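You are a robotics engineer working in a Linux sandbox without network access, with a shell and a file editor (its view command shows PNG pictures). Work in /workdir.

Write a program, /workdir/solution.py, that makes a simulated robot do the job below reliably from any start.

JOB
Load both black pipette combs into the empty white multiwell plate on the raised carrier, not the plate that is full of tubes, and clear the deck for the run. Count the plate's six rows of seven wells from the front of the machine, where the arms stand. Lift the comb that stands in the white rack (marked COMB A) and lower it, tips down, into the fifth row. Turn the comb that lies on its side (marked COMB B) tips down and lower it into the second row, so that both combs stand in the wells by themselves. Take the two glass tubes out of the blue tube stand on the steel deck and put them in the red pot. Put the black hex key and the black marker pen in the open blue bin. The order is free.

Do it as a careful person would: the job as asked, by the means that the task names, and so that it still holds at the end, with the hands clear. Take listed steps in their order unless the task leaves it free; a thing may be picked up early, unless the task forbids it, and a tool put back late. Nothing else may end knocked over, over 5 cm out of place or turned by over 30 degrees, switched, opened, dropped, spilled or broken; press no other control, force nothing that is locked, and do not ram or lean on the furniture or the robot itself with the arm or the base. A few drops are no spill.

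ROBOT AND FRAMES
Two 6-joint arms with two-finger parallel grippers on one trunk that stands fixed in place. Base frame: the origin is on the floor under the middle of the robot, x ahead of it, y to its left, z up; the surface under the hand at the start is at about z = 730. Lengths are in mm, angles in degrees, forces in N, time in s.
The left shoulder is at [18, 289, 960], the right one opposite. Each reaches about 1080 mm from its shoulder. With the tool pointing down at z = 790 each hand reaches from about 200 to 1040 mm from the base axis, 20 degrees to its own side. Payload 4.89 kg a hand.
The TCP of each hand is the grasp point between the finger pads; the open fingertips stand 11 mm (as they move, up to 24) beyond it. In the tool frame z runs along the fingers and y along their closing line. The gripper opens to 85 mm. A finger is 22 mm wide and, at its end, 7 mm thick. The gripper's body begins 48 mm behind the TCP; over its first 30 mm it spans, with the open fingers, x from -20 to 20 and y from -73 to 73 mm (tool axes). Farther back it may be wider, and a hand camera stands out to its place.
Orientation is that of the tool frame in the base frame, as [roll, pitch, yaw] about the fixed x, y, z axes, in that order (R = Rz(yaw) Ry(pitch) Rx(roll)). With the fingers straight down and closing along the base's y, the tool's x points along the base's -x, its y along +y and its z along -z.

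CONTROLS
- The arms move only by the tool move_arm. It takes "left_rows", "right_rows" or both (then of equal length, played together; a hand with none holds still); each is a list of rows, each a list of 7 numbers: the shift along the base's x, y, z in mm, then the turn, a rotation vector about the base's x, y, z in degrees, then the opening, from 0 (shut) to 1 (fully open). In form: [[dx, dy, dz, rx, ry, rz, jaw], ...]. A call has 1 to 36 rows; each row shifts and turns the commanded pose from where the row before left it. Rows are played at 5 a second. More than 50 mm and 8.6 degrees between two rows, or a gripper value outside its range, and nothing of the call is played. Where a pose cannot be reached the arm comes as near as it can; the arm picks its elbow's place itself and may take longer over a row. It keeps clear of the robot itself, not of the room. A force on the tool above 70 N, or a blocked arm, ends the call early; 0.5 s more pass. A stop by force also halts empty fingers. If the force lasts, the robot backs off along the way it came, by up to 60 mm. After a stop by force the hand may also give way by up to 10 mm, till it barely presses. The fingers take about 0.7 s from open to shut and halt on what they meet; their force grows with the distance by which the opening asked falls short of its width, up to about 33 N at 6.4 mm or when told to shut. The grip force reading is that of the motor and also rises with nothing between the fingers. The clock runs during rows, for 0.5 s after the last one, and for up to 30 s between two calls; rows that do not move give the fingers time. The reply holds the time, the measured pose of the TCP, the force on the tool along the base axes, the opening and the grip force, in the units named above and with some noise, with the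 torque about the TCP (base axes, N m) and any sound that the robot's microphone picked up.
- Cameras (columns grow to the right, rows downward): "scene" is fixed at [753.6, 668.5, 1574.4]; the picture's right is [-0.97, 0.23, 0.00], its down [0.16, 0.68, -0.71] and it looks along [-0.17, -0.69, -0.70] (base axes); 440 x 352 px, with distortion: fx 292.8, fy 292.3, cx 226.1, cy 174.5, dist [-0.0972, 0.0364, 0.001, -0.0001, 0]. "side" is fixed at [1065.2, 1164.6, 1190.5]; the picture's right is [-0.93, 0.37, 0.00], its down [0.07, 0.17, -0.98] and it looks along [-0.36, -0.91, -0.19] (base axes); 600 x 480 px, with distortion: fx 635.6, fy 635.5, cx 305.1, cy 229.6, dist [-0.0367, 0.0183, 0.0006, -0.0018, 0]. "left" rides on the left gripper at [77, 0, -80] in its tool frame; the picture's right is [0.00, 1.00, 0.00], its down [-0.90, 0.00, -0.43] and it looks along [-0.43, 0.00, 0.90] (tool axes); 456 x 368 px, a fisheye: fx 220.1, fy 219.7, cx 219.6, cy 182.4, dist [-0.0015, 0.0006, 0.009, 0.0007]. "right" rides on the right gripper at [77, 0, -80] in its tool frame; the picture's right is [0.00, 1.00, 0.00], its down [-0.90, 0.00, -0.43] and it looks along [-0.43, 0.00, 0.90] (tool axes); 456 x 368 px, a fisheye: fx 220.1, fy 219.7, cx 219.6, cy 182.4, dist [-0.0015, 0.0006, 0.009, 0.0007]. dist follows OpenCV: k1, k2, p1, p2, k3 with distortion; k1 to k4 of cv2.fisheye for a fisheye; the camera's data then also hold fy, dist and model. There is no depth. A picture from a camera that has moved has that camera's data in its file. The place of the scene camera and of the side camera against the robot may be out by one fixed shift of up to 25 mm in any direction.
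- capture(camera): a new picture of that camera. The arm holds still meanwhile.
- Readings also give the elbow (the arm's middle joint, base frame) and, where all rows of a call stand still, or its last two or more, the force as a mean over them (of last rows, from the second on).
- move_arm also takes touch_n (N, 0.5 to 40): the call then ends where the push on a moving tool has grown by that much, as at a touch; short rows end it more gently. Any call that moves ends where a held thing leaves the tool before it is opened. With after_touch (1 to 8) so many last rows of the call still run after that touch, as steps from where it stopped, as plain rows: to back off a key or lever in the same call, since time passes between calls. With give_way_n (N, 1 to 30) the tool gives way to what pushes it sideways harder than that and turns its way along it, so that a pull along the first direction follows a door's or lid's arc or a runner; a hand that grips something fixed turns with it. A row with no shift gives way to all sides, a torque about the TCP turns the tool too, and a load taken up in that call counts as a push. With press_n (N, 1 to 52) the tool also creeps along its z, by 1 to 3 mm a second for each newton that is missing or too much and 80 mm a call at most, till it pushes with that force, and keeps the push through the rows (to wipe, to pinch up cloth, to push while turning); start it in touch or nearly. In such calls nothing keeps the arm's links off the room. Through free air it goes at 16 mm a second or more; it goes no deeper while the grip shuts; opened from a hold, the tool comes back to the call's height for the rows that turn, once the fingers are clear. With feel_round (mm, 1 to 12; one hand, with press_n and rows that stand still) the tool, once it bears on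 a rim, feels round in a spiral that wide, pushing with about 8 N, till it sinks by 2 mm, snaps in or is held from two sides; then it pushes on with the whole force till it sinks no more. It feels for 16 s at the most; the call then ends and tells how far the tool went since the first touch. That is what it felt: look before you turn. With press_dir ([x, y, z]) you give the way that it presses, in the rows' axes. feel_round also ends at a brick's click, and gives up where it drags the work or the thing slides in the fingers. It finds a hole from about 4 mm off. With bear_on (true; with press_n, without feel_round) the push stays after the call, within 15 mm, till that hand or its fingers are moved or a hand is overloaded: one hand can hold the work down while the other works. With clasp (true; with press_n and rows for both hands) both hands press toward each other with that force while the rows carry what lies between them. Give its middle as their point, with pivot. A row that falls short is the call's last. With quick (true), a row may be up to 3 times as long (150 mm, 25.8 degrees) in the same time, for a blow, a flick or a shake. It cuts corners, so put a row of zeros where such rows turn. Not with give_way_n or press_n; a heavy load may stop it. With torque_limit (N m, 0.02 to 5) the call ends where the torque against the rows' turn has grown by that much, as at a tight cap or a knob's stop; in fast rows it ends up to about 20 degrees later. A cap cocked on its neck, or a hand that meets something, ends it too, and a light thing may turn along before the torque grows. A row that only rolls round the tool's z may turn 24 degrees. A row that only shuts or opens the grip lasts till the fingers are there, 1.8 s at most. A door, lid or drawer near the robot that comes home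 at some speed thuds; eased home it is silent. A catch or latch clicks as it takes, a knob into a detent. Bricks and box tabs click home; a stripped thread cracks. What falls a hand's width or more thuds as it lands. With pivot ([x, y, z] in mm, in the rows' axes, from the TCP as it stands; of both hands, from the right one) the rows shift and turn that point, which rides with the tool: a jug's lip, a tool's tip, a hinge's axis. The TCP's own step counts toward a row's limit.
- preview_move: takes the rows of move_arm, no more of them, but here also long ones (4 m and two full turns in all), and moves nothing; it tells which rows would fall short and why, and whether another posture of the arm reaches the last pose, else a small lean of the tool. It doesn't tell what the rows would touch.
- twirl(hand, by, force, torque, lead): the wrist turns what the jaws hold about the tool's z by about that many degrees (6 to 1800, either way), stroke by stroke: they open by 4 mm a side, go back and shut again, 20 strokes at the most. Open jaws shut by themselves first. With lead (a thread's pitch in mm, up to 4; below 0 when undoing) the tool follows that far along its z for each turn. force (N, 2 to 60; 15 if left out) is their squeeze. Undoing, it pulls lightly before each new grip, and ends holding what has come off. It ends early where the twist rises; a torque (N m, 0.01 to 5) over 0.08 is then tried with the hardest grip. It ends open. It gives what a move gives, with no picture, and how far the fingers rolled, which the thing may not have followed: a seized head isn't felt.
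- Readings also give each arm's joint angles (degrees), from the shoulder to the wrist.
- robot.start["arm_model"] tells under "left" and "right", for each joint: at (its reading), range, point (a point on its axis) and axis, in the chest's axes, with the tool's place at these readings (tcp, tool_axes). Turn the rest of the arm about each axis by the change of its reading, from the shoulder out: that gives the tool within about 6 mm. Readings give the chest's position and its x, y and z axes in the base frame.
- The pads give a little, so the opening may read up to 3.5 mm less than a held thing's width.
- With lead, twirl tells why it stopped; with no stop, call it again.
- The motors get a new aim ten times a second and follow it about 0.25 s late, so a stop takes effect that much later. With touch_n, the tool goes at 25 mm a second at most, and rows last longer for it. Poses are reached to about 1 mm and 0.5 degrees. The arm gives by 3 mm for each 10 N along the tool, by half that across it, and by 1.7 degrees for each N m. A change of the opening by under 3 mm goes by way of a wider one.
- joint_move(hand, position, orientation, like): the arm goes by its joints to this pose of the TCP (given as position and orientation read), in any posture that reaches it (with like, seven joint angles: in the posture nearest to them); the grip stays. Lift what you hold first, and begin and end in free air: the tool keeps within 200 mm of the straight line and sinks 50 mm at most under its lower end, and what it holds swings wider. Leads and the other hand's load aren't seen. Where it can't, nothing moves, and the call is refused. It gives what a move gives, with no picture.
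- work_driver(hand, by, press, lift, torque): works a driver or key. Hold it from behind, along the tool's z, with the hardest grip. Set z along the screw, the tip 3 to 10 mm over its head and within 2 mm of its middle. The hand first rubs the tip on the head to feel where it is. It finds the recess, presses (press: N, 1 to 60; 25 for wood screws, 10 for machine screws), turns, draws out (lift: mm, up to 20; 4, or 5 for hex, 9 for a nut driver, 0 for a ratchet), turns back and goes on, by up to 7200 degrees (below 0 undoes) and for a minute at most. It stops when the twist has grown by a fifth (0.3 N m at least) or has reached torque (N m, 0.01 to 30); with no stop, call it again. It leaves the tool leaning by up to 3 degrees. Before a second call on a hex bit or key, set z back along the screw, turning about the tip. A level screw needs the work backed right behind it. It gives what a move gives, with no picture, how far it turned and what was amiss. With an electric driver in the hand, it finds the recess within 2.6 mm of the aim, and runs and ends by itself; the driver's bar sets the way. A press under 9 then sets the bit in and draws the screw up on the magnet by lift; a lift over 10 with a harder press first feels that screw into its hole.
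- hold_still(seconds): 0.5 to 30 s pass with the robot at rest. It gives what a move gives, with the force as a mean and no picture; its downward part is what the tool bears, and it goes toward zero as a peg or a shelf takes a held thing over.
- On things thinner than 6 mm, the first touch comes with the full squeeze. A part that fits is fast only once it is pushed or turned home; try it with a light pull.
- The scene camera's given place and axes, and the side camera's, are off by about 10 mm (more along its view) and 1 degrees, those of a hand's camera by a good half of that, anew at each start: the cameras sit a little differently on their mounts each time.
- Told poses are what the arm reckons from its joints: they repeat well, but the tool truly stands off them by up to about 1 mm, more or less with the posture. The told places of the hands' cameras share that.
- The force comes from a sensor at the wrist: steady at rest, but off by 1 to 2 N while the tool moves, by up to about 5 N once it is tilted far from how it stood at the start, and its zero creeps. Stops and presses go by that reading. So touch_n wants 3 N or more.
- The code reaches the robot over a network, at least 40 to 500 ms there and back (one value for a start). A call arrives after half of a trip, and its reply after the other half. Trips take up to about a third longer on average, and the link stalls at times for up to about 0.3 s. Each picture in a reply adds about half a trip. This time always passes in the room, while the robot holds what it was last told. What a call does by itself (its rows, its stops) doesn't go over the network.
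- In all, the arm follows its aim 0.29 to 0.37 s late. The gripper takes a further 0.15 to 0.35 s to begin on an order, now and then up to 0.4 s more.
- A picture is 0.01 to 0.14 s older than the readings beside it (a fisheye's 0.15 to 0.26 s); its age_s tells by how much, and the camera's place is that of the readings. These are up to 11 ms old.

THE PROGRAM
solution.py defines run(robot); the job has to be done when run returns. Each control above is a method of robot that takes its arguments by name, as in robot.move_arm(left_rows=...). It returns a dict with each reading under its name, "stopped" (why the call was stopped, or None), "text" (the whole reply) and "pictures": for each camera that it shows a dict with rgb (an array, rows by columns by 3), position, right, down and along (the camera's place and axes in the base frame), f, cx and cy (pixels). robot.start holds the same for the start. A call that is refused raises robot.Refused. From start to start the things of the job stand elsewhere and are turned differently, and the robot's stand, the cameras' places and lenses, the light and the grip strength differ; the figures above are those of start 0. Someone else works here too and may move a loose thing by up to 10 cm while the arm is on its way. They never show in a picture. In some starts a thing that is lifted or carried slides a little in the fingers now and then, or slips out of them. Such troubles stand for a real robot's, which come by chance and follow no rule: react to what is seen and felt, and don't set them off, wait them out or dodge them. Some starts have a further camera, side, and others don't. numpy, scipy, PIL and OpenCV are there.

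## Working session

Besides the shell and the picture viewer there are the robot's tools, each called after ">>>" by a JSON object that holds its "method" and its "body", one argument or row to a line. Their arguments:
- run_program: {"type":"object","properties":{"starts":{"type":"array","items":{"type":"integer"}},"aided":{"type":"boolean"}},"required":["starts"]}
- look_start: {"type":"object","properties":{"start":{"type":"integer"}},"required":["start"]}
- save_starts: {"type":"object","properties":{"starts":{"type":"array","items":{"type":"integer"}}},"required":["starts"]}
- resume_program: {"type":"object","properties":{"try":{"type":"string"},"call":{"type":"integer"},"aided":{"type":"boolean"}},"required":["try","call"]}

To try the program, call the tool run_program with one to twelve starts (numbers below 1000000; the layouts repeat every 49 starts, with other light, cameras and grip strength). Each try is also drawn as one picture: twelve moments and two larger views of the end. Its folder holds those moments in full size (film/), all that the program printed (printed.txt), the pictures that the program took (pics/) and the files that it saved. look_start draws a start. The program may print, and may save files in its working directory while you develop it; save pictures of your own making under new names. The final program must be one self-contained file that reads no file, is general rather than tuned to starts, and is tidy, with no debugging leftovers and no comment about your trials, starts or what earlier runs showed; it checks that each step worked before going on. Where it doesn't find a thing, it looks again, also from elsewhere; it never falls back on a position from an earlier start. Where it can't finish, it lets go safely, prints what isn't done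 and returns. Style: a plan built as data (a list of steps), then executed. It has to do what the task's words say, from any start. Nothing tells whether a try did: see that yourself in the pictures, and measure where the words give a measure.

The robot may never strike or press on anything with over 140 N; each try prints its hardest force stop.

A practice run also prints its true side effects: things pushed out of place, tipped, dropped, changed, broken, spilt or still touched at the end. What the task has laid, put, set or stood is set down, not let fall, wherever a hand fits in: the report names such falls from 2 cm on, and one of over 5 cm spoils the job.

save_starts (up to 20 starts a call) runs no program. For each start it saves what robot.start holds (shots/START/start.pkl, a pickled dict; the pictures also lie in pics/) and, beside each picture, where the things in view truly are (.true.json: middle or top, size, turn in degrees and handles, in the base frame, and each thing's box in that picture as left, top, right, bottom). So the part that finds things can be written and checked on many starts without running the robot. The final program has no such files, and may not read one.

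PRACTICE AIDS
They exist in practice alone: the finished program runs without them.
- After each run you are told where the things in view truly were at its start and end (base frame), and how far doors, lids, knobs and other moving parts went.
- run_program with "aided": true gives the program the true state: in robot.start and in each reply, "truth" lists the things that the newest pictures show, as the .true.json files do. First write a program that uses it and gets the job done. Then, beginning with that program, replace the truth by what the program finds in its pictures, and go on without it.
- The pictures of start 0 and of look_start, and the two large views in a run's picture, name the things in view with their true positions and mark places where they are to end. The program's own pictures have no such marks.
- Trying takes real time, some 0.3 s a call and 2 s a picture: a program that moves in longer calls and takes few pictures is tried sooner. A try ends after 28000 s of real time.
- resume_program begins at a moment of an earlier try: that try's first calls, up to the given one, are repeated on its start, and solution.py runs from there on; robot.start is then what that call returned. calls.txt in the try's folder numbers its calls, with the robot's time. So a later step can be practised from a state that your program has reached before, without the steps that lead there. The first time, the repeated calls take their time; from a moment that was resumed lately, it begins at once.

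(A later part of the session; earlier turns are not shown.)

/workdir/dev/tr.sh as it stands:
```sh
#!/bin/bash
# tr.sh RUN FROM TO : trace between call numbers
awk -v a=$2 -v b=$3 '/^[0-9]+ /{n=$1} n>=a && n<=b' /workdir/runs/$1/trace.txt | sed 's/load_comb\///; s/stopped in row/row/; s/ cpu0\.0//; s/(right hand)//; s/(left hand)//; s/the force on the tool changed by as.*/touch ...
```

>>> {"method": "run_program", "body": {
  "starts": [60,61,62,64,65,66,67,68],
  "aided": true
}}

```text
start 60: the program ran to its end; ended at 724 s after 246 calls; force stops 0; side effects: none; picture: runs/026_start60/film.png
truly, at the start (base frame, mm): pipette comb middle [600.0, 340.0, 815.0], turned -90.0 degrees; left plate fifth row top [876.0, -183.0, 964.0], turned -90.0 degrees; pipette comb middle [865.0, 91.0, 751.0], turned -82.0 degrees; left plate second row top [785.0, -183.0, 964.0], turned -90.0 degrees; glass tube middle [600.0, -236.0, 788.0], turned -90.0 degrees; reject pot middle [398.0, -475.0, 773.0], turned 138.0 degrees; glass tube middle [600.0, -308.0, 788.0], turned -90.0 degrees; hex key middle [615.0, -123.0, 732.0], turned 162.0 degrees; parts bin middle [401.0, 173.0, 792.0], turned -51.0 degrees; marker pen middle [484.0, -42.0, 739.0], turned 130.0 degrees; glass tube middle [755.0, -350.0, 955.0], turned -90.0 degrees; glass tube middle [755.0, -378.0, 955.0], turned -90.0 degrees; glass tube middle [755.0, -407.0, 955.0], turned -90.0 degrees; glass tube middle [786.0, -350.0, 955.0], turned -90.0 degrees; glass tube middle [755.0, -435.0, 955.0], turned -90.0 degrees; glass tube middle [786.0, -379.0, 955.0], turned -90.0 degrees
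truly, at the end (base frame, mm): pipette comb middle [894.0, -183.0, 1043.0], turned -90.0 degrees; pipette comb middle [803.0, -183.0, 1043.0], turned -90.0 degrees; left plate second row top [786.0, -183.0, 964.0], turned -90.0 degrees; glass tube middle [421.0, -478.0, 778.0], turned -119.0 degrees; reject pot middle [398.0, -475.0, 773.0], turned 138.0 degrees; glass tube middle [375.0, -478.0, 777.0], turned -125.0 degrees; hex key middle [422.0, 169.0, 736.0], turned -143.0 degrees; parts bin middle [401.0, 173.0, 792.0], turned -51.0 degrees; marker pen middle [400.0, 171.0, 748.0], turned 39.0 degrees; spray bottle trigger middle [586.0, 802.0, 955.0], turned to -0.0 degrees (shut 0.0, open 20.0)
truly, parts that move: plate carrier turns from 0 (shut) to 180 (open) degrees: 0 at the start, 0 to 0 on the way, -0 at the end; spray bottle trigger turns from 0 (shut) to 20 (open) degrees: -0 at the start, -0 to -0 on the way, -0 at the end; black feed screw turns from 0 (shut) to 360 (open) degrees: -0 at the start, -0 to -0 on the way, -0 at the end; digital scale tare button slides from 0 (shut) to 2 (open) mm: -0 at the start, -0 to -0 on the way, -0 at the end; reset button slides from 0 (shut) to 4 (open) mm: -0 at the start, -0 to -0 on the way, -0 at the end; lift column slides from 0 (shut) to 120 (open) mm: -0 at the start, -0 to -0 on the way, -0 at the end; middle left machine door turns from 0 (shut) to 100 (open) degrees: 0 at the start, 0 to 0 on the way, 0 at the end
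[102] hex key into the bin: the fingers missed the key
[109] hex key into the bin: the key is no longer there
[206] comb B into the second row: the comb B slipped out of the fingers
[207] comb B into the second row: stopped in row 1 (left hand): the held thing left the tool; the commanded pose is now the measured one
[246] the job is done

start 61: the program ran to its end; ended at 512 s after 187 calls; force stops 0; side effects: none; picture: runs/026_start61/film.png
truly, at the start (base frame, mm): pipette comb middle [600.0, 390.0, 815.0], turned -90.0 degrees; left plate fifth row top [876.0, -133.0, 964.0], turned -90.0 degrees; pipette comb middle [865.0, 141.0, 751.0], turned -82.0 degrees; left plate second row top [786.0, -133.0, 964.0], turned -90.0 degrees; glass tube middle [600.0, -186.0, 788.0], turned -90.0 degrees; reject pot middle [423.0, -368.0, 773.0], turned 59.0 degrees; glass tube middle [600.0, -258.0, 788.0], turned -90.0 degrees; hex key middle [542.0, -22.0, 732.0], turned -57.0 degrees; parts bin middle [400.0, 231.0, 792.0], turned -52.0 degrees; marker pen middle [364.0, -168.0, 739.0], turned -8.0 degrees; glass tube middle [755.0, -300.0, 955.0], turned -90.0 degrees; glass tube middle [755.0, -328.0, 955.0], turned -90.0 degrees; glass tube middle [755.0, -357.0, 955.0], turned -90.0 degrees; glass tube middle [755.0, -385.0, 955.0], turned -90.0 degrees; glass tube middle [755.0, -413.0, 955.0], turned -90.0 degrees; glass tube middle [786.0, -300.0, 955.0], turned -90.0 degrees
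truly, at the end (base frame, mm): pipette comb middle [894.0, -133.0, 1043.0], turned -90.0 degrees; pipette comb middle [803.0, -133.0, 1043.0], turned -90.0 degrees; left plate second row top [786.0, -133.0, 964.0], turned -90.0 degrees; glass tube middle [399.0, -371.0, 778.0], turned -119.0 degrees; reject pot middle [423.0, -368.0, 773.0], turned 59.0 degrees; glass tube middle [446.0, -365.0, 778.0], turned -119.0 degrees; hex key middle [380.0, 236.0, 736.0], turned 37.0 degrees; parts bin middle [400.0, 231.0, 792.0], turned -52.0 degrees; marker pen middle [399.0, 228.0, 748.0], turned 38.0 degrees; spray bottle trigger middle [586.0, 853.0, 955.0], turned to -0.0 degrees (shut 0.0, open 20.0)
truly, parts that move: plate carrier turns from 0 (shut) to 180 (open) degrees: 0 at the start, 0 to 0 on the way, -0 at the end; spray bottle trigger turns from 0 (shut) to 20 (open) degrees: -0 at the start, -0 to -0 on the way, -0 at the end; black feed screw turns from 0 (shut) to 360 (open) degrees: -0 at the start, -0 to -0 on the way, -0 at the end; digital scale tare button slides from 0 (shut) to 2 (open) mm: -0 at the start, -0 to -0 on the way, -0 at the end; reset button slides from 0 (shut) to 4 (open) mm: -0 at the start, -0 to -0 on the way, -0 at the end; lift column slides from 0 (shut) to 120 (open) mm: -0 at the start, -0 to -0 on the way, -0 at the end; middle left machine door turns from 0 (shut) to 100 (open) degrees: 0 at the start, 0 to 0 on the way, 0 at the end
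[187] the job is done

start 62: the program ran to its end; ended at 557 s after 201 calls; force stops 0; side effects: none; picture: runs/026_start62/film.png
truly, at the start (base frame, mm): pipette comb middle [550.0, 340.0, 815.0], turned -90.0 degrees; left plate fifth row top [826.0, -183.0, 964.0], turned -90.0 degrees; pipette comb middle [815.0, 91.0, 751.0], turned -82.0 degrees; left plate second row top [735.0, -183.0, 964.0], turned -90.0 degrees; glass tube middle [550.0, -236.0, 788.0], turned -90.0 degrees; reject pot middle [451.0, -396.0, 773.0], turned -176.0 degrees; glass tube middle [550.0, -308.0, 788.0], turned -90.0 degrees; hex key middle [604.0, -87.0, 732.0], turned -39.0 degrees; parts bin middle [365.0, 145.0, 792.0], turned 152.0 degrees; marker pen middle [458.0, -49.0, 739.0], turned -179.0 degrees; glass tube middle [705.0, -350.0, 955.0], turned -90.0 degrees; glass tube middle [705.0, -378.0, 955.0], turned -90.0 degrees; glass tube middle [736.0, -350.0, 955.0], turned -90.0 degrees; glass tube middle [705.0, -407.0, 955.0], turned -90.0 degrees; multiwell plate middle [781.0, -183.0, 989.0], turned -90.0 degrees; glass tube middle [736.0, -379.0, 955.0], turned -90.0 degrees
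truly, at the end (base frame, mm): pipette comb middle [844.0, -183.0, 1043.0], turned -90.0 degrees; pipette comb middle [753.0, -182.0, 1043.0], turned -90.0 degrees; left plate second row top [736.0, -183.0, 964.0], turned -90.0 degrees; glass tube middle [475.0, -393.0, 778.0], turned -119.0 degrees; reject pot middle [451.0, -396.0, 773.0], turned -176.0 degrees; glass tube middle [427.0, -397.0, 778.0], turned -119.0 degrees; hex key middle [385.0, 149.0, 736.0], turned -119.0 degrees; parts bin middle [365.0, 145.0, 792.0], turned 152.0 degrees; marker pen middle [365.0, 147.0, 748.0], turned -118.0 degrees; spray bottle trigger middle [536.0, 802.0, 955.0], turned to -0.0 degrees (shut 0.0, open 20.0)
truly, parts that move: spray bottle trigger turns from 0 (shut) to 20 (open) degrees: -0 at the start, -0 to -0 on the way, -0 at the end; plate carrier turns from 0 (shut) to 180 (open) degrees: 0 at the start, 0 to 0 on the way, -0 at the end; black feed screw turns from 0 (shut) to 360 (open) degrees: -0 at the start, -0 to -0 on the way, -0 at the end; digital scale tare button slides from 0 (shut) to 2 (open) mm: -0 at the start, -0 to -0 on the way, -0 at the end; lift column slides from 0 (shut) to 120 (open) mm: -0 at the start, -0 to -0 on the way, -0 at the end
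[201] the job is done

start 64: the program ran to its end; ended at 585 s after 210 calls; force stops 0; side effects: none; picture: runs/026_start64/film.png
truly, at the start (base frame, mm): pipette comb middle [600.0, 390.0, 815.0], turned -90.0 degrees; left plate fifth row top [876.0, -133.0, 964.0], turned -90.0 degrees; pipette comb middle [865.0, 141.0, 751.0], turned -82.0 degrees; left plate second row top [785.0, -133.0, 964.0], turned -90.0 degrees; glass tube middle [600.0, -186.0, 788.0], turned -90.0 degrees; reject pot middle [457.0, -455.0, 773.0], turned 154.0 degrees; glass tube middle [600.0, -258.0, 788.0], turned -90.0 degrees; hex key middle [356.0, -123.0, 732.0], turned -60.0 degrees; parts bin middle [381.0, 202.0, 792.0], turned -28.0 degrees; marker pen middle [493.0, -117.0, 739.0], turned -135.0 degrees
truly, at the end (base frame, mm): pipette comb middle [894.0, -133.0, 1043.0], turned -90.0 degrees; pipette comb middle [803.0, -133.0, 1043.0], turned -90.0 degrees; left plate second row top [786.0, -133.0, 964.0], turned -90.0 degrees; glass tube middle [433.0, -455.0, 778.0], turned -118.0 degrees; reject pot middle [457.0, -455.0, 773.0], turned 154.0 degrees; glass tube middle [480.0, -454.0, 778.0], turned -91.0 degrees; hex key middle [358.0, 201.0, 736.0], turned 62.0 degrees; parts bin middle [381.0, 202.0, 792.0], turned -28.0 degrees; marker pen middle [386.0, 198.0, 742.0], turned 62.0 degrees
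truly, parts that move: spray bottle trigger turns from 0 (shut) to 20 (open) degrees: -0 at the start, -0 to -0 on the way, -0 at the end; plate carrier turns from 0 (shut) to 180 (open) degrees: 0 at the start, 0 to 0 on the way, -0 at the end; black feed screw turns from 0 (shut) to 360 (open) degrees: -0 at the start, -0 to -0 on the way, -0 at the end; digital scale tare button slides from 0 (shut) to 2 (open) mm: -0 at the start, -0 to -0 on the way, -0 at the end; reset button slides from 0 (shut) to 4 (open) mm: -0 at the start, -0 to -0 on the way, -0 at the end; main switch turns from 0 (shut) to 90 (open) degrees: 90 at the start, 90 to 90 on the way, 90 at the end; feed button slides from 0 (shut) to 4 (open) mm: -0 at the start, -0 to -0 on the way, -0 at the end; lift column slides from 0 (shut) to 120 (open) mm: -0 at the start, -0 to -0 on the way, -0 at the end
[107] hex key into the bin: the key slipped out of the fingers
[210] the job is done

start 65: the program ran to its end; ended at 532 s after 194 calls; force stops 0; side effects: none; picture: runs/026_start65/film.png
truly, at the start (base frame, mm): pipette comb middle [600.0, 340.0, 815.0], turned -90.0 degrees; left plate fifth row top [876.0, -183.0, 964.0], turned -90.0 degrees; pipette comb middle [865.0, 91.0, 751.0], turned -82.0 degrees; left plate second row top [785.0, -183.0, 964.0], turned -90.0 degrees; glass tube middle [600.0, -236.0, 788.0], turned -90.0 degrees; reject pot middle [327.0, -97.0, 773.0], turned 3.0 degrees; glass tube middle [600.0, -308.0, 788.0], turned -90.0 degrees; hex key middle [469.0, -43.0, 732.0], turned -74.0 degrees; parts bin middle [408.0, 148.0, 792.0], turned 167.0 degrees; marker pen middle [417.0, -122.0, 739.0], turned -98.0 degrees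; glass tube middle [755.0, -350.0, 955.0], turned -90.0 degrees; glass tube middle [755.0, -378.0, 955.0], turned -90.0 degrees; glass tube middle [755.0, -407.0, 955.0], turned -90.0 degrees; glass tube middle [786.0, -350.0, 955.0], turned -90.0 degrees; glass tube middle [786.0, -379.0, 955.0], turned -90.0 degrees; glass tube middle [755.0, -435.0, 955.0], turned -90.0 degrees
truly, at the end (base frame, mm): pipette comb middle [894.0, -184.0, 1043.0], turned -90.0 degrees; left plate fifth row top [877.0, -184.0, 964.0], turned -90.0 degrees; pipette comb middle [803.0, -184.0, 1043.0], turned -90.0 degrees; left plate second row top [786.0, -184.0, 964.0], turned -90.0 degrees; glass tube middle [351.0, -97.0, 778.0], turned -108.0 degrees; reject pot middle [327.0, -97.0, 773.0], turned 3.0 degrees; glass tube middle [303.0, -95.0, 778.0], turned -118.0 degrees; hex key middle [386.0, 130.0, 736.0], turned 76.0 degrees; parts bin middle [408.0, 148.0, 792.0], turned 167.0 degrees; marker pen middle [422.0, 165.0, 742.0], turned 81.0 degrees
truly, parts that move: plate carrier turns from 0 (shut) to 180 (open) degrees: 0 at the start, 0 to 0 on the way, -0 at the end; spray bottle trigger turns from 0 (shut) to 20 (open) degrees: -0 at the start, -0 to -0 on the way, -0 at the end; black feed screw turns from 0 (shut) to 360 (open) degrees: -0 at the start, -0 to -0 on the way, -0 at the end; digital scale tare button slides from 0 (shut) to 2 (open) mm: -0 at the start, -0 to -0 on the way, -0 at the end; lift column slides from 0 (shut) to 120 (open) mm: -0 at the start, -0 to -0 on the way, -0 at the end
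[194] the job is done

start 66: the program ran to its end; ended at 544 s after 195 calls; force stops 0; side effects: none; picture: runs/026_start66/film.png
truly, at the start (base frame, mm): pipette comb middle [650.0, 340.0, 815.0], turned -90.0 degrees; left plate fifth row top [926.0, -183.0, 964.0], turned -90.0 degrees; pipette comb middle [915.0, 91.0, 751.0], turned -82.0 degrees; left plate second row top [836.0, -183.0, 964.0], turned -90.0 degrees; glass tube middle [650.0, -236.0, 788.0], turned -90.0 degrees; reject pot middle [377.0, -520.0, 773.0], turned 86.0 degrees; glass tube middle [650.0, -308.0, 788.0], turned -90.0 degrees; hex key middle [628.0, -139.0, 732.0], turned 142.0 degrees; parts bin middle [433.0, 151.0, 792.0], turned 98.0 degrees; marker pen middle [396.0, -86.0, 739.0], turned -5.0 degrees; glass tube middle [805.0, -350.0, 955.0], turned -90.0 degrees; glass tube middle [805.0, -378.0, 955.0], turned -90.0 degrees
truly, at the end (base frame, mm): pipette comb middle [944.0, -183.0, 1043.0], turned -90.0 degrees; pipette comb middle [853.0, -183.0, 1043.0], turned -90.0 degrees; left plate second row top [836.0, -183.0, 964.0], turned -90.0 degrees; glass tube middle [353.0, -523.0, 778.0], turned -120.0 degrees; reject pot middle [377.0, -520.0, 773.0], turned 86.0 degrees; glass tube middle [401.0, -521.0, 778.0], turned -119.0 degrees; hex key middle [449.0, 136.0, 736.0], turned -174.0 degrees; parts bin middle [433.0, 151.0, 792.0], turned 98.0 degrees; marker pen middle [436.0, 152.0, 748.0], turned -172.0 degrees; spray bottle trigger middle [636.0, 803.0, 955.0], turned to -0.0 degrees (shut 0.0, open 20.0)
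truly, parts that move: spray bottle trigger turns from 0 (shut) to 20 (open) degrees: -0 at the start, -0 to -0 on the way, -0 at the end; plate carrier turns from 0 (shut) to 180 (open) degrees: 0 at the start, 0 to 0 on the way, -0 at the end; black feed screw turns from 0 (shut) to 360 (open) degrees: -0 at the start, -0 to -0 on the way, -0 at the end; digital scale tare button slides from 0 (shut) to 2 (open) mm: -0 at the start, -0 to -0 on the way, -0 at the end; reset button slides from 0 (shut) to 4 (open) mm: -0 at the start, -0 to -0 on the way, -0 at the end; feed button slides from 0 (shut) to 4 (open) mm: -0 at the start, -0 to -0 on the way, -0 at the end; main switch turns from 0 (shut) to 90 (open) degrees: 90 at the start, 90 to 90 on the way, 90 at the end; lift column slides from 0 (shut) to 120 (open) mm: -0 at the start, -0 to -0 on the way, -0 at the end
[195] the job is done

start 67: the program ran to its end; ended at 541 s after 193 calls; force stops 0; side effects: none; picture: runs/026_start67/film.png
truly, at the start (base frame, mm): pipette comb middle [600.0, 340.0, 815.0], turned -90.0 degrees; left plate fifth row top [876.0, -183.0, 964.0], turned -90.0 degrees; pipette comb middle [865.0, 91.0, 751.0], turned -82.0 degrees; left plate second row top [785.0, -183.0, 964.0], turned -90.0 degrees; glass tube middle [600.0, -236.0, 788.0], turned -90.0 degrees; reject pot middle [377.0, -210.0, 773.0], turned 176.0 degrees; glass tube middle [600.0, -308.0, 788.0], turned -90.0 degrees; hex key middle [518.0, -245.0, 732.0], turned 76.0 degrees; parts bin middle [398.0, 169.0, 792.0], turned 48.0 degrees; marker pen middle [449.0, -42.0, 739.0], turned 2.0 degrees
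truly, at the end (base frame, mm): pipette comb middle [894.0, -183.0, 1043.0], turned -90.0 degrees; pipette comb middle [803.0, -183.0, 1043.0], turned -90.0 degrees; left plate second row top [786.0, -183.0, 964.0], turned -90.0 degrees; glass tube middle [353.0, -209.0, 778.0], turned -121.0 degrees; reject pot middle [377.0, -210.0, 773.0], turned 176.0 degrees; glass tube middle [400.0, -213.0, 778.0], turned -119.0 degrees; hex key middle [402.0, 216.0, 736.0], turned -106.0 degrees; parts bin middle [402.0, 173.0, 792.0], turned 48.0 degrees; marker pen middle [415.0, 164.0, 747.0], turned 137.0 degrees; spray bottle trigger middle [586.0, 802.0, 955.0], turned to -0.0 degrees (shut 0.0, open 20.0)
truly, parts that move: spray bottle trigger turns from 0 (shut) to 20 (open) degrees: -0 at the start, -0 to -0 on the way, -0 at the end; plate carrier turns from 0 (shut) to 180 (open) degrees: 0 at the start, 0 to 0 on the way, -0 at the end; black feed screw turns from 0 (shut) to 360 (open) degrees: -0 at the start, -0 to -0 on the way, -0 at the end; digital scale tare button slides from 0 (shut) to 2 (open) mm: -0 at the start, -0 to -0 on the way, -0 at the end; middle left machine door turns from 0 (shut) to 100 (open) degrees: 0 at the start, 0 to 0 on the way, 0 at the end; lift column slides from 0 (shut) to 120 (open) mm: -0 at the start, -0 to -0 on the way, -0 at the end; far left machine door turns from 0 (shut) to 100 (open) degrees: 0 at the start, 0 to 0 on the way, 0 at the end
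[193] the job is done

start 68: the program ran to its end; ended at 575 s after 193 calls; force stops 0; side effects: none; picture: runs/026_start68/film.png
truly, at the start (base frame, mm): pipette comb middle [550.0, 340.0, 815.0], turned -90.0 degrees; left plate fifth row top [826.0, -183.0, 964.0], turned -90.0 degrees; pipette comb middle [815.0, 91.0, 751.0], turned -82.0 degrees; left plate second row top [735.0, -183.0, 964.0], turned -90.0 degrees; glass tube middle [550.0, -236.0, 788.0], turned -90.0 degrees; reject pot middle [336.0, -462.0, 773.0], turned 146.0 degrees; glass tube middle [550.0, -308.0, 788.0], turned -90.0 degrees; hex key middle [435.0, -274.0, 732.0], turned -12.0 degrees; parts bin middle [341.0, 114.0, 792.0], turned -100.0 degrees; marker pen middle [549.0, -25.0, 739.0], turned -175.0 degrees; glass tube middle [705.0, -350.0, 955.0], turned -90.0 degrees; glass tube middle [705.0, -378.0, 955.0], turned -90.0 degrees; glass tube middle [705.0, -407.0, 955.0], turned -90.0 degrees; glass tube middle [736.0, -350.0, 955.0], turned -90.0 degrees; glass tube middle [705.0, -435.0, 955.0], turned -90.0 degrees; glass tube middle [736.0, -379.0, 955.0], turned -90.0 degrees
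truly, at the end (base frame, mm): pipette comb middle [844.0, -183.0, 1043.0], turned -90.0 degrees; pipette comb middle [753.0, -183.0, 1043.0], turned -90.0 degrees; left plate second row top [736.0, -183.0, 964.0], turned -90.0 degrees; glass tube middle [327.0, -484.0, 778.0], turned -58.0 degrees; reject pot middle [336.0, -462.0, 773.0], turned 146.0 degrees; glass tube middle [360.0, -465.0, 778.0], turned -119.0 degrees; hex key middle [332.0, 133.0, 736.0], turned -12.0 degrees; parts bin middle [341.0, 114.0, 792.0], turned -100.0 degrees; marker pen middle [345.0, 105.0, 744.0], turned 169.0 degrees; spray bottle trigger middle [536.0, 802.0, 955.0], turned to -0.0 degrees (shut 0.0, open 20.0); glass tube middle [705.0, -520.0, 955.0], turned -90.0 degrees
truly, parts that move: spray bottle trigger turns from 0 (shut) to 20 (open) degrees: -0 at the start, -0 to -0 on the way, -0 at the end; plate carrier turns from 0 (shut) to 180 (open) degrees: 0 at the start, 0 to 0 on the way, -0 at the end; black feed screw turns from 0 (shut) to 360 (open) degrees: -0 at the start, -0 to -0 on the way, -0 at the end; digital scale tare button slides from 0 (shut) to 2 (open) mm: -0 at the start, -0 to -0 on the way, -0 at the end; reset button slides from 0 (shut) to 4 (open) mm: -0 at the start, -0 to -0 on the way, -0 at the end; lift column slides from 0 (shut) to 120 (open) mm: -0 at the start, -0 to -0 on the way, -0 at the end
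[193] the job is done
```

```bash
cd /workdir; cat tmp/mA.txt | cut -c1-260; dev/tr.sh 026_start67 88 140 170
```

```text
10 [ 881. -133.] 449s 142c 51p cpu25  T h0t7 T h0t7 Rkey:45,7 >6 Rkey:0,42 >8 Rpen:0,18 >5 RA:40,40 >85 [ 936. -183.]f0 LB:16,56 >70 [817. 116.]38 LB:16,74 >25 [ 845. -183.]f0 []
14 [ 881. -183.] 462s 144c 51p cpu26  T h0t7 T h0t7 Rkey:34,6 >12 Rkey:0,32 >8 Rpen:0,38 >5 RA:40,26 >85 [ 936. -183.]f0 LB:16,56 >70 [817. 116.]38 LB:16,74 >25 [ 845. -183.]f0 []
35 [ 831. -133.] 452s 142c 51p cpu26  T h0t7 T h0t7 Rkey:45,3 >3 Rkey:0,42 >8 Rpen:0,72 >5 RA:40,39 >85 [ 936. -183.]f0 LB:0,28 >75 [842. 141.]8 LB:16,44 >25 [ 845. -183.]f0 []
1 comb A up [739. -69.] -33 | 1 [ 831. -183.] 321s 91c 35p cpu45  RA:24,18 >38 [ 639. -119.]-78 RA:0,22 >18 [ 614. -119.]-78 RA:16,11 >21 [ 936. -183.]f-0 LB:8,42 >76 [867. 141.]38 LB:16,46 >25 [ 845. -183.]f0 []
2 comb A up [615.  11.] 66 | 2 [ 781. -183.] 299s 83c 33p cpu18  LA:0,45 >75 [665.  36.]66 LA:16,65 >21 [ 936. -183.]f0 LB:0,28 >75 [867.  91.]23 LB:16,28 >25 [ 845. -183.]f0 []
3 comb A up [ 716. -123.] 5 | 3 [ 881. -233.] 183s 48c 27p cpu19  RA:0,23 >72 [666. -23.]65 RA:19,22 ['comb A into the fifth row no free way for the right arm', 'comb B into the second row no free way for the right arm']
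4 comb A up [695.  29.] -22 | 4 [ 881. -183.] 334s 98c 34p cpu203  LA:8,21 >32 [695.  29.]8 LA:17,42 >19 [644. 340.]f-0 RA:45,24 >85 [ 936. -183.]f-0 LB:16,56 >70 [817. 116.]38 LB:16,74 >25 [ 845. -183.]f0 []
5 comb A up [665. -56.] 6 | 5 [ 881. -183.] 184s 48c 27p cpu268  RA:0,23 >36 [665. -31.]66 RA:19,14 ['comb A into the fifth row no free way for the right arm', 'comb B into the second row no free way for the right arm']
6 comb A up [572.  23.] -8 | 6 [ 781. -133.] 296s 82c 33p cpu20  LA:28,6 >22 [697.  23.]22 LA:16,37 >20 [ 936. -183.]f0 LB:0,28 >75 [867.  91.]23 LB:16,28 >25 [ 845. -183.]f0 []
7 comb A up [613.  79.] -30 | 7 [ 781. -183.] 273s 74c 31p cpu13  LA:16,10 >21 [ 936. -183.]f0 LB:0,28 >75 [867.  91.]23 LB:16,28 >25 [ 845. -183.]f0 []
8 comb A up [ 614. -125.] -41 | 8 [ 831. -233.] 305s 84c 33p cpu19  RA:28,2 >40 [639. -75.]-101 RA:16,31 >21 [ 936. -183.]f-0 LB:8,42 >76 [867. 166.]38 LB:16,39 >25 [ 845. -183.]f0 []
9 comb A up [797. 367.] -7 | 9 [ 831. -133.] 271s 72c 31p cpu15  LA:17,15 >21 [ 936. -183.]f0 LB:0,28 >75 [842. 141.]8 LB:16,44 >25 [ 845. -183.]f0 []
TIMEOUT 10
11 comb A down [494.  -9.] 31 | 11 [ 831. -183.] 269s 73c 31p cpu14  RA:12,53 >21 [ 916. -183.]f180 LB:8,42 >76 [867. 141.]38 LB:16,46 >25 [ 845. -183.]f0 []
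88 t256 r attempt/discard_tube/lower/feel n13 -> [353.9 -210.7 833.2] F[0.3 0.7 0.0] T[-0.05 -0.02 0.02] gap22.9 g15.5 STOP row 12 : touch
      note: tube [366.4 -210.2 733.3] yaw-30.1 z[-0.117 -0.001 0.993] ERR[-38.9 2.8 0.9] tyaw-119.0 tilt19/6.7
89 t258 r attempt/discard_tube/let_go/grip/stay n3 -> [353.9 -210.7 833.2] F[0.5 0.4 -0.6] T[-0.04 0.03 0.03] gap31.1 g0.0
90 t260 r attempt/discard_tube/let_go/line n8 -> [354.0 -210.0 943.3] F[0.3 0.1 -0.3] T[-0.01 0.03 0.01] gap31.1 g0.0
      note: tube None
91 t263 r attempt/discard_tube/one_more_in_pot/look_at/travel n9 -> [402.1 -193.0 913.7] F[0.1 0.2 -0.8] T[-0.04 0.0 0.03] gap31.1 g0.1
92 PIC33 right attempt/discard_tube/one_more_in_pot/look_at
      note: pot [376.4 -209.3 730.0] yaw-0.0  ERR[-0.6 0.7 -0.0] tyaw176.0 tilt0/0.0
      accept: pot 0.66 True
      one_more_in_pot: True 0.241 cpu0.5
## done: second tube into the pot
93 t266 r attempt/stow/locate/look_closely/look_at/travel n8 -> [536.7 -238.0 876.7] F[0.4 0.0 0.0] T[0.01 0.06 0.02] gap31.1 g0.1
94 PIC34 right attempt/stow/locate/look_closely/look_at
      note: key [531.8 -248.9 730.0] yaw75.7  ERR[-1.2 -0.1 0.5] tyaw76.0 tilt0/0.0
      accept: key 0.72 True
95 t274 r attempt/stow/pinch/approach/travel n9 -> [520.5 -200.1 854.6] F[0.4 -0.5 -0.4] T[0.08 0.04 0.02] gap14.1 g0.0
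96 PIC35 right attempt/stow/pinch/approach
      note: key [531.9 -248.7 730.0] yaw75.9  ERR[-1.1 0.1 0.5] tyaw76.0 tilt0/0.0
      accept: key 0.52 True
97 t276 r attempt/stow/pinch/close_in/line n5 -> [521.1 -200.1 808.3] F[0.2 -0.1 1.1] T[0.03 0.03 0.03] gap14.1 g0.0
98 t279 r attempt/stow/pinch/close_in/feel n10 -> [521.1 -200.0 759.8] F[-0.1 0.9 -0.2] T[-0.1 -0.02 0.03] gap14.1 g0.0
99 t281 r attempt/stow/pinch/feel n11 -> [521.6 -199.9 754.0] F[-0.1 0.2 0.1] T[-0.04 -0.01 0.02] gap14.1 g0.0 STOP row 10 : touch
100 t283 r attempt/stow/pinch/press n4 -> [521.6 -199.9 754.0] F[-1.2 -0.1 5.6] T[0.0 0.05 0.03] gap14.1 g0.0
101 t284 r attempt/stow/pinch/take/grip/stay n3 -> [521.7 -199.6 753.9] F[0.1 0.4 4.6] T[0.02 0.05 0.01] gap5.9 g30.7
      note: key None
102 t288 r attempt/stow/seat_key n11 -> [527.6 -201.5 755.8] F[1.4 1.4 8.2] T[0.06 0.08 0.02] gap5.2 g30.2
103 t290 r attempt/stow/seat_key n11 -> [521.6 -199.8 753.9] F[1.2 2.2 6.9] T[0.07 0.07 0.02] gap5.2 g30.4
104 t293 r attempt/stow/carry n7 -> [521.5 -200.1 850.7] F[0.7 0.0 -0.9] T[0.0 0.09 0.0] gap5.2 g29.8
105 t299 r attempt/stow/over/travel n24 -> [396.9 168.6 978.8] F[0.7 -0.1 -0.7] T[0.02 0.08 0.0] gap5.2 g30.9
106 t301 r attempt/stow/over/travel n7 -> [397.7 169.3 909.2] F[0.2 -0.3 -0.4] T[0.04 0.04 0.05] gap5.2 g30.6
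107 PIC36 right attempt/stow/over
      note: bin [396.3 169.7 730.0] yaw-41.9  ERR[-1.7 0.7 0.5] tyaw48.0 tilt0/0.0
      accept: bin 0.49 True
108 t303 r attempt/stow/over/trim n4 -> [395.9 169.4 908.0] F[0.9 0.3 -0.3] T[-0.06 0.12 0.03] gap5.2 g30.2
109 t309 r attempt/stow/lower/feel n28 -> [395.8 169.2 768.5] F[-0.1 -0.8 -0.1] T[0.0 0.06 0.06] gap5.2 g30.3
110 t312 r attempt/stow/lower/feel n10 -> [396.1 170.0 757.5] F[0.4 0.7 0.5] T[-0.11 0.03 0.04] gap5.2 g30.5 STOP row 9 : touch
      note: key [409.8 218.2 733.7] yaw-131.7 z[-0.001 -0.001 1.0] ERR[3.4 4.9 -175.8] tyaw-132.0 tilt29/0.1
111 t314 r attempt/stow/let_go/grip/stay n3 -> [396.0 170.0 757.6] F[0.6 0.2 0.0] T[-0.05 0.07 0.04] gap16.6 g0.0
112 t316 r attempt/stow/let_go/line n10 -> [396.6 170.5 908.0] F[0.2 0.2 -1.1] T[-0.02 0.03 0.02] gap16.6 g0.1
113 t320 r attempt/stow/lies_in_bin/look_at/travel n15 -> [401.0 176.9 926.2] F[0.4 -0.4 -0.9] T[0.07 0.05 0.02] gap16.6 g0.1
114 PIC37 right attempt/stow/lies_in_bin/look_at
      note: bin [400.3 174.3 730.0] yaw-42.5  ERR[-1.7 1.3 0.5] tyaw48.0 tilt0/0.0
      accept: bin 0.53 True
      spot: key 0.59 cpu0.3
      spot: key 0.41 cpu0.3
      note: key [387.1 219.8 735.0] yaw-105.5  ERR[0.0 -0.4 1.5] tyaw-106.0 tilt0/0.0
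      accept: key 0.59 True
## done: hex key into the bin
115 t324 r attempt/stow/locate/look_closely/look_at/travel n10 -> [460.5 -28.2 899.9] F[0.2 0.5 -0.5] T[-0.07 0.04 0.02] gap16.6 g0.1
116 PIC38 right attempt/stow/locate/look_closely/look_at
      note: pen [448.5 -40.9 730.0] yaw2.0  ERR[-0.5 1.1 -0.0] tyaw2.0 tilt0/0.0
      accept: pen 0.77 True
117 t328 r attempt/stow/pinch/approach/travel n10 -> [451.1 -41.0 854.7] F[1.1 0.5 0.1] T[-0.07 0.17 0.02] gap25.9 g0.1
118 PIC39 right attempt/stow/pinch/approach
      note: pen [448.3 -40.5 730.0] yaw2.1  ERR[-0.7 1.5 -0.0] tyaw2.0 tilt0/0.0
      accept: pen 0.66 True
119 t331 r attempt/stow/pinch/close_in/line n5 -> [451.6 -40.6 807.7] F[-0.2 0.6 -0.2] T[-0.08 -0.02 0.03] gap25.9 g0.0
120 t334 r attempt/stow/pinch/close_in/feel n10 -> [451.8 -40.5 760.2] F[0.2 0.3 -0.6] T[-0.04 0.03 0.03] gap25.9 g0.0
121 t336 r attempt/stow/pinch/feel n11 -> [451.7 -40.5 753.7] F[0.3 -0.1 0.6] T[0.03 0.02 0.03] gap25.9 g0.1 STOP row 10 : touch
122 t338 r attempt/stow/pinch/press n4 -> [451.7 -40.5 753.6] F[-0.8 -0.6 5.3] T[-0.03 0.07 0.04] gap25.9 g0.2
123 t340 r attempt/stow/pinch/take/grip/stay n3 -> [451.9 -40.4 754.0] F[-0.7 -0.9 8.7] T[-0.01 0.13 0.01] gap16.3 g17.2
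      note: pen None
124 t342 r attempt/stow/carry n8 -> [451.4 -40.9 851.0] F[0.9 0.6 -0.9] T[-0.08 0.12 0.01] gap16.3 g16.7
125 t345 r attempt/stow/over/travel n5 -> [452.3 -41.0 921.3] F[0.7 0.5 -0.6] T[-0.05 0.08 0.02] gap16.3 g16.2
126 t350 r attempt/stow/over/travel n24 -> [411.1 164.6 909.4] F[0.8 -0.6 -1.3] T[0.11 0.13 0.01] gap16.3 g16.4
127 PIC40 right attempt/stow/over
      note: bin [400.4 174.0 730.0] yaw-42.7  ERR[-1.6 1.0 0.5] tyaw48.0 tilt0/0.0
      accept: bin 0.49 True
128 t352 r attempt/stow/over/trim n4 -> [411.0 164.7 909.3] F[1.2 -0.7 -0.9] T[0.12 0.16 0.04] gap16.3 g16.3
129 t359 r attempt/stow/lower/feel n29 -> [410.9 164.7 769.5] F[0.5 -0.1 0.2] T[0.02 0.07 0.04] gap16.3 g16.2
130 t361 r attempt/stow/lower/feel n11 -> [410.7 165.3 762.5] F[0.4 0.3 -0.5] T[-0.03 0.04 0.01] gap16.3 g16.2 STOP row 7 : touch
      note: pen [413.4 162.8 738.5] yaw137.1 z[0.001 0.001 1.0] ERR[-0.6 -1.2 -147.5] tyaw137.0 tilt0/0.1
131 t363 r attempt/stow/let_go/grip/stay n3 -> [410.0 164.7 762.7] F[0.2 0.1 -0.7] T[0.0 0.02 0.01] gap27.8 g0.0
132 t365 r attempt/stow/let_go/line n10 -> [409.9 164.4 913.0] F[0.2 0.3 -1.1] T[-0.03 0.02 0.02] gap27.8 g0.0
133 t370 r attempt/stow/lies_in_bin/look_at/travel n15 -> [405.4 182.7 927.0] F[0.5 -0.2 -0.4] T[0.06 0.04 0.01] gap27.8 g0.1
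134 PIC41 right attempt/stow/lies_in_bin/look_at
      note: bin [400.9 174.2 730.0] yaw-42.5  ERR[-1.1 1.2 0.5] tyaw48.0 tilt0/0.0
      accept: bin 0.54 True
      spot: pen 0.67 cpu0.7
      note: pen [413.4 163.3 735.0] yaw136.1  ERR[-1.6 -0.7 -3.0] tyaw137.0 tilt4/0.0
      accept: pen 0.67 True
## done: marker pen into the bin
135 t374 r attempt/take_standing/approach/travel n12 -> [557.3 302.9 957.7] F[1.5 0.7 0.8] T[-0.12 0.2 0.08] gap55.5 g0.1
136 PIC42 right attempt/take_standing/approach
      standing: comb A 0.52 [582.7 339.7 735.4] yaw0.0 z[0.079 0.0 0.997] ERR[-1.0 -0.2 -0.2] tyaw-90.0 tilt5/4.5 dyaw0.0 H[-1.8 -0.2 -0.4] cpu0.4
      note: comb A [582.7 339.7 735.4] yaw0.0 z[0.079 0.0 0.997] ERR[-1.0 -0.2 -0.2] tyaw-90.0 tilt5/4.5 dyaw0.0 H[-1.8 -0.2 -0.4]
      accept: comb A 0.52 True
137 t377 r attempt/take_standing/close_in/line n5 -> [583.8 321.0 919.6] F[1.5 1.1 0.2] T[-0.15 0.16 0.04] gap55.5 g0.0
138 t380 r attempt/take_standing/close_in/feel n11 -> [611.7 340.6 880.3] F[0.5 0.6 1.4] T[-0.16 0.15 0.03] gap55.5 g0.1
139 t381 r attempt/take_standing/close_in/trim n4 -> [610.4 339.8 881.2] F[2.4 0.6 0.3] T[-0.09 0.27 0.13] gap55.5 g0.0
140 t383 r attempt/take_standing/take/grip/stay n3 -> [610.6 339.7 881.3] F[2.0 -0.5 1.5] T[-0.13 0.25 0.07] gap24.8 g33.0
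      note: comb A None
```

```bash
cd /workdir && dev/tr.sh 026_start60 93 125 170 | grep -v accept; echo; dev/tr.sh 026_start64 93 112 170 | grep -v accept
```

```text
93 t280 r attempt/stow/locate/look_closely/look_at/travel n16 -> [606.2 -128.0 878.1] F[0.1 -0.3 -0.9] T[0.04 -0.02 0.04] gap31.5 g0.1
94 PIC34 right attempt/stow/locate/look_closely/look_at
      note: key [619.8 -108.7 730.0] yaw162.3  ERR[0.1 -0.4 0.5] tyaw162.0 tilt0/0.0
95 t285 r attempt/stow/pinch/approach/travel n9 -> [537.7 -137.7 884.4] F[0.0 -0.2 -0.3] T[0.03 0.0 0.01] gap14.5 g0.0
96 t287 r attempt/stow/pinch/approach/travel n6 -> [599.5 -101.9 855.0] F[-0.5 -0.8 -0.1] T[0.1 -0.1 0.01] gap14.5 g0.0
97 PIC35 right attempt/stow/pinch/approach
      note: key [620.0 -109.1 730.0] yaw162.0  ERR[0.2 -0.9 0.5] tyaw162.0 tilt0/0.0
98 t289 r attempt/stow/pinch/close_in/line n5 -> [599.4 -102.3 807.7] F[-0.4 -0.2 -0.2] T[0.04 -0.07 0.03] gap14.5 g0.1
99 t292 r attempt/stow/pinch/close_in/feel n10 -> [598.9 -102.0 761.1] F[-0.3 0.7 -0.3] T[-0.1 -0.06 0.02] gap14.5 g0.0
100 t295 r attempt/stow/pinch/feel n12 -> [599.2 -101.7 754.4] F[-0.3 -0.2 0.6] T[0.0 -0.06 0.02] gap14.5 g0.1 STOP row 11 : touch
101 t297 r attempt/stow/pinch/press n4 -> [599.2 -101.7 754.4] F[-1.0 -0.4 5.0] T[-0.03 0.01 0.02] gap14.5 g0.7
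102 t299 r attempt/stow/pinch/take/grip/stay n3 -> [599.2 -101.7 754.2] F[-1.3 0.3 5.4] T[0.07 -0.12 0.02] gap3.2 g0.1
## hex key into the bin: the fingers missed the key
103 t301 r attempt/recover/grip/stay n3 -> [599.1 -101.7 754.4] F[-0.2 0.1 -0.3] T[0.03 -0.03 0.02] gap10.8 g0.0
104 t304 r attempt/recover/line n9 -> [598.9 -101.8 842.2] F[0.2 -0.1 -0.5] T[0.01 0.01 0.01] gap10.8 g0.1
105 t307 r attempt/stow/locate/look_closely/look_at/travel n9 -> [545.9 -161.7 907.6] F[-1.0 0.6 -0.9] T[-0.09 -0.16 -0.01] gap10.8 g0.1
106 t309 r attempt/stow/locate/look_closely/look_at/travel n6 -> [606.7 -127.4 877.4] F[-1.4 -0.1 -0.3] T[0.01 -0.22 0.01] gap10.8 g0.0
107 PIC36 right attempt/stow/locate/look_closely/look_at
      spot: key 0.62 cpu0.9
      spot: key 0.29 cpu0.9
      note: key [714.6 -92.9 730.0] yaw163.4  ERR[1.1 -0.8 0.5] tyaw164.0 tilt0/0.0
108 t319 r attempt/stow/slide_clear/pinch/approach/travel n12 -> [634.6 -69.4 840.1] F[-2.0 -0.8 0.4] T[0.08 -0.22 0.1] gap14.7 g0.1
109 PIC37 right attempt/stow/slide_clear/pinch/approach
      spot: key 0.30 cpu0.5
      spot: key 0.13 cpu0.5
      note: key None
## hex key into the bin: the key is no longer there
110 t323 r attempt/stow/locate/look_at/travel n4 -> [574.5 -105.3 870.0] F[-1.7 -0.2 0.1] T[0.02 -0.2 0.06] gap14.7 g0.1
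111 t326 r attempt/stow/locate/look_at/travel n11 -> [620.6 -150.8 1106.8] F[-1.0 -0.3 -0.5] T[0.05 -0.15 0.01] gap14.7 g0.1
112 t328 r attempt/stow/locate/look_at/travel n6 -> [683.4 -119.8 1077.2] F[-0.4 -0.2 0.5] T[0.01 -0.08 0.02] gap14.7 g0.0
113 PIC38 right attempt/stow/locate/look_at
      spot: key 0.82 cpu1.0
      spot: key 0.33 cpu1.0
      note: key [712.8 -93.1 730.0] yaw164.5  ERR[-0.3 -1.0 0.5] tyaw164.0 tilt0/0.0
114 t332 r attempt/stow/locate/look_closely/look_at/travel n4 -> [620.4 -150.9 1106.4] F[-0.3 0.5 0.3] T[-0.08 -0.07 0.02] gap14.7 g0.0
115 t335 r attempt/stow/locate/look_closely/look_at/travel n10 -> [632.4 -108.4 920.2] F[-1.3 -0.6 0.0] T[0.06 -0.19 0.06] gap14.7 g0.2
116 PIC39 right attempt/stow/locate/look_closely/look_at
      note: key [714.1 -93.0 730.0] yaw163.7  ERR[0.8 -0.8 0.5] tyaw164.0 tilt0/0.0
117 t342 r attempt/stow/slide_clear/pinch/approach/travel n7 -> [634.1 -69.9 839.5] F[-2.1 -0.9 0.5] T[0.1 -0.22 0.13] gap14.7 g0.1
118 PIC40 right attempt/stow/slide_clear/pinch/approach
      note: key [713.4 -92.3 730.0] yaw163.4  ERR[-0.1 -0.1 0.5] tyaw164.0 tilt0/0.0
119 t344 r attempt/stow/slide_clear/pinch/close_in/line n5 -> [660.8 -77.3 800.6] F[-1.9 -1.0 0.3] T[0.1 -0.22 0.14] gap14.7 g0.1
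120 t347 r attempt/stow/slide_clear/pinch/close_in/feel n10 -> [686.9 -84.3 762.3] F[-2.4 -0.5 -0.2] T[0.04 -0.3 0.11] gap14.7 g0.1
121 t350 r attempt/stow/slide_clear/pinch/feel n11 -> [686.9 -83.9 756.5] F[-2.2 -1.3 0.9] T[0.13 -0.25 0.13] gap14.7 g0.1 STOP row 10 : touch
122 t352 r attempt/stow/slide_clear/pinch/press n4 -> [686.8 -83.9 756.4] F[-2.8 -1.3 4.5] T[0.09 -0.24 0.09] gap14.7 g0.0
123 t354 r attempt/stow/slide_clear/pinch/take/grip/stay n3 -> [686.7 -83.3 756.4] F[-3.1 -1.0 4.7] T[0.07 -0.28 0.11] gap6.4 g22.2
      note: key None
124 t357 r attempt/stow/slide_clear/slide/carry n14 -> [568.5 -85.2 756.4] F[0.7 -1.4 6.0] T[-0.01 -0.38 0.08] gap6.4 g22.7
      note: key [595.4 -93.9 730.1] yaw163.9 z[-0.004 -0.002 1.0] ERR[-118.0 -1.8 0.6] tyaw164.0 tilt0/0.3
125 t360 r attempt/stow/slide_clear/slide/let_go/grip/stay n3 -> [567.7 -85.0 756.3] F[-1.8 -0.7 0.4] T[0.08 -0.19 0.09] gap14.0 g0.0

93 t267 r attempt/discard_tube/let_go/line n8 -> [433.7 -455.6 943.6] F[-0.8 0.1 0.0] T[0.0 -0.1 -0.02] gap31.5 g0.1
      note: tube None
94 t269 r attempt/discard_tube/one_more_in_pot/look_at/travel n6 -> [487.2 -457.6 913.7] F[-0.9 0.1 -0.7] T[-0.03 -0.12 0.02] gap31.5 g0.1
95 PIC33 right attempt/discard_tube/one_more_in_pot/look_at
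      note: pot [456.1 -454.0 730.0] yaw0.0  ERR[-0.9 1.0 -0.0] tyaw154.0 tilt0/0.0
      one_more_in_pot: True 0.253 cpu0.6
## done: second tube into the pot
96 t274 r attempt/stow/locate/look_closely/look_at/travel n14 -> [370.8 -108.6 877.0] F[-0.4 -0.1 -0.3] T[0.03 -0.05 0.01] gap31.5 g0.0
97 PIC34 right attempt/stow/locate/look_closely/look_at
      note: key [342.2 -130.7 730.0] yaw-59.8  ERR[-0.4 0.1 0.5] tyaw-60.0 tilt0/0.0
98 t279 r attempt/stow/pinch/approach/travel n18 -> [349.7 -142.5 855.1] F[-0.5 0.3 -0.2] T[-0.04 -0.06 0.02] gap14.5 g0.2
99 PIC35 right attempt/stow/pinch/approach
      note: key [342.5 -130.5 730.0] yaw-59.6  ERR[-0.1 0.3 0.5] tyaw-60.0 tilt0/0.0
100 t281 r attempt/stow/pinch/close_in/line n5 -> [349.5 -143.1 807.6] F[-0.7 0.3 -0.2] T[-0.02 -0.09 0.02] gap14.5 g0.0
101 t284 r attempt/stow/pinch/close_in/feel n10 -> [349.3 -142.9 760.5] F[-0.8 0.0 0.2] T[0.01 -0.11 0.03] gap14.5 g0.0
102 t287 r attempt/stow/pinch/feel n11 -> [349.5 -142.8 753.8] F[-0.9 -0.2 0.6] T[0.02 -0.1 0.01] gap14.5 g0.2 STOP row 10 : touch
103 t288 r attempt/stow/pinch/press n4 -> [349.7 -142.8 753.7] F[-1.4 -0.7 5.7] T[0.02 -0.04 0.0] gap14.5 g0.5
104 t290 r attempt/stow/pinch/take/grip/stay n3 -> [349.5 -142.8 753.7] F[-1.0 -0.3 5.9] T[0.0 -0.04 -0.01] gap6.3 g20.4
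      note: key None
105 t293 r attempt/stow/seat_key n10 -> [352.5 -148.1 755.8] F[-1.8 0.2 9.9] T[-0.14 -0.07 0.02] gap5.7 g19.7
106 t296 r attempt/stow/seat_key n10 -> [349.5 -142.8 753.5] F[-1.8 -0.9 9.3] T[0.01 0.02 -0.03] gap5.7 g19.8
107 t298 r attempt/stow/carry n8 -> [349.4 -142.8 846.2] F[-0.5 0.5 -0.2] T[-0.06 -0.06 0.0] gap3.1 g0.1 STOP row 8 : the held thing left the tool; the comma
      note: key None
## hex key into the bin: the key slipped out of the fingers
108 t303 r attempt/stow/locate/look_at/travel n18 -> [345.2 -133.4 1018.5] F[-0.1 0.4 -0.2] T[-0.05 0.0 0.02] gap3.1 g0.0
109 PIC36 right attempt/stow/locate/look_at
      spot: key 0.77 cpu0.9
      spot: key 0.35 cpu0.9
      note: key [364.8 -116.4 730.0] yaw-54.1  ERR[0.4 -0.3 0.5] tyaw-55.0 tilt0/0.0
110 t308 r attempt/stow/locate/look_closely/look_at/travel n8 -> [392.3 -92.5 876.4] F[-1.0 0.2 -0.1] T[0.0 -0.14 0.02] gap3.1 g0.0
111 PIC37 right attempt/stow/locate/look_closely/look_at
      note: key [364.3 -115.9 730.0] yaw-54.9  ERR[-0.0 -0.0 0.5] tyaw-55.0 tilt0/0.0
112 t314 r attempt/stow/pinch/approach/travel n18 -> [373.0 -127.5 854.9] F[-0.7 0.4 -0.4] T[-0.04 -0.11 0.01] gap14.5 g0.0
```

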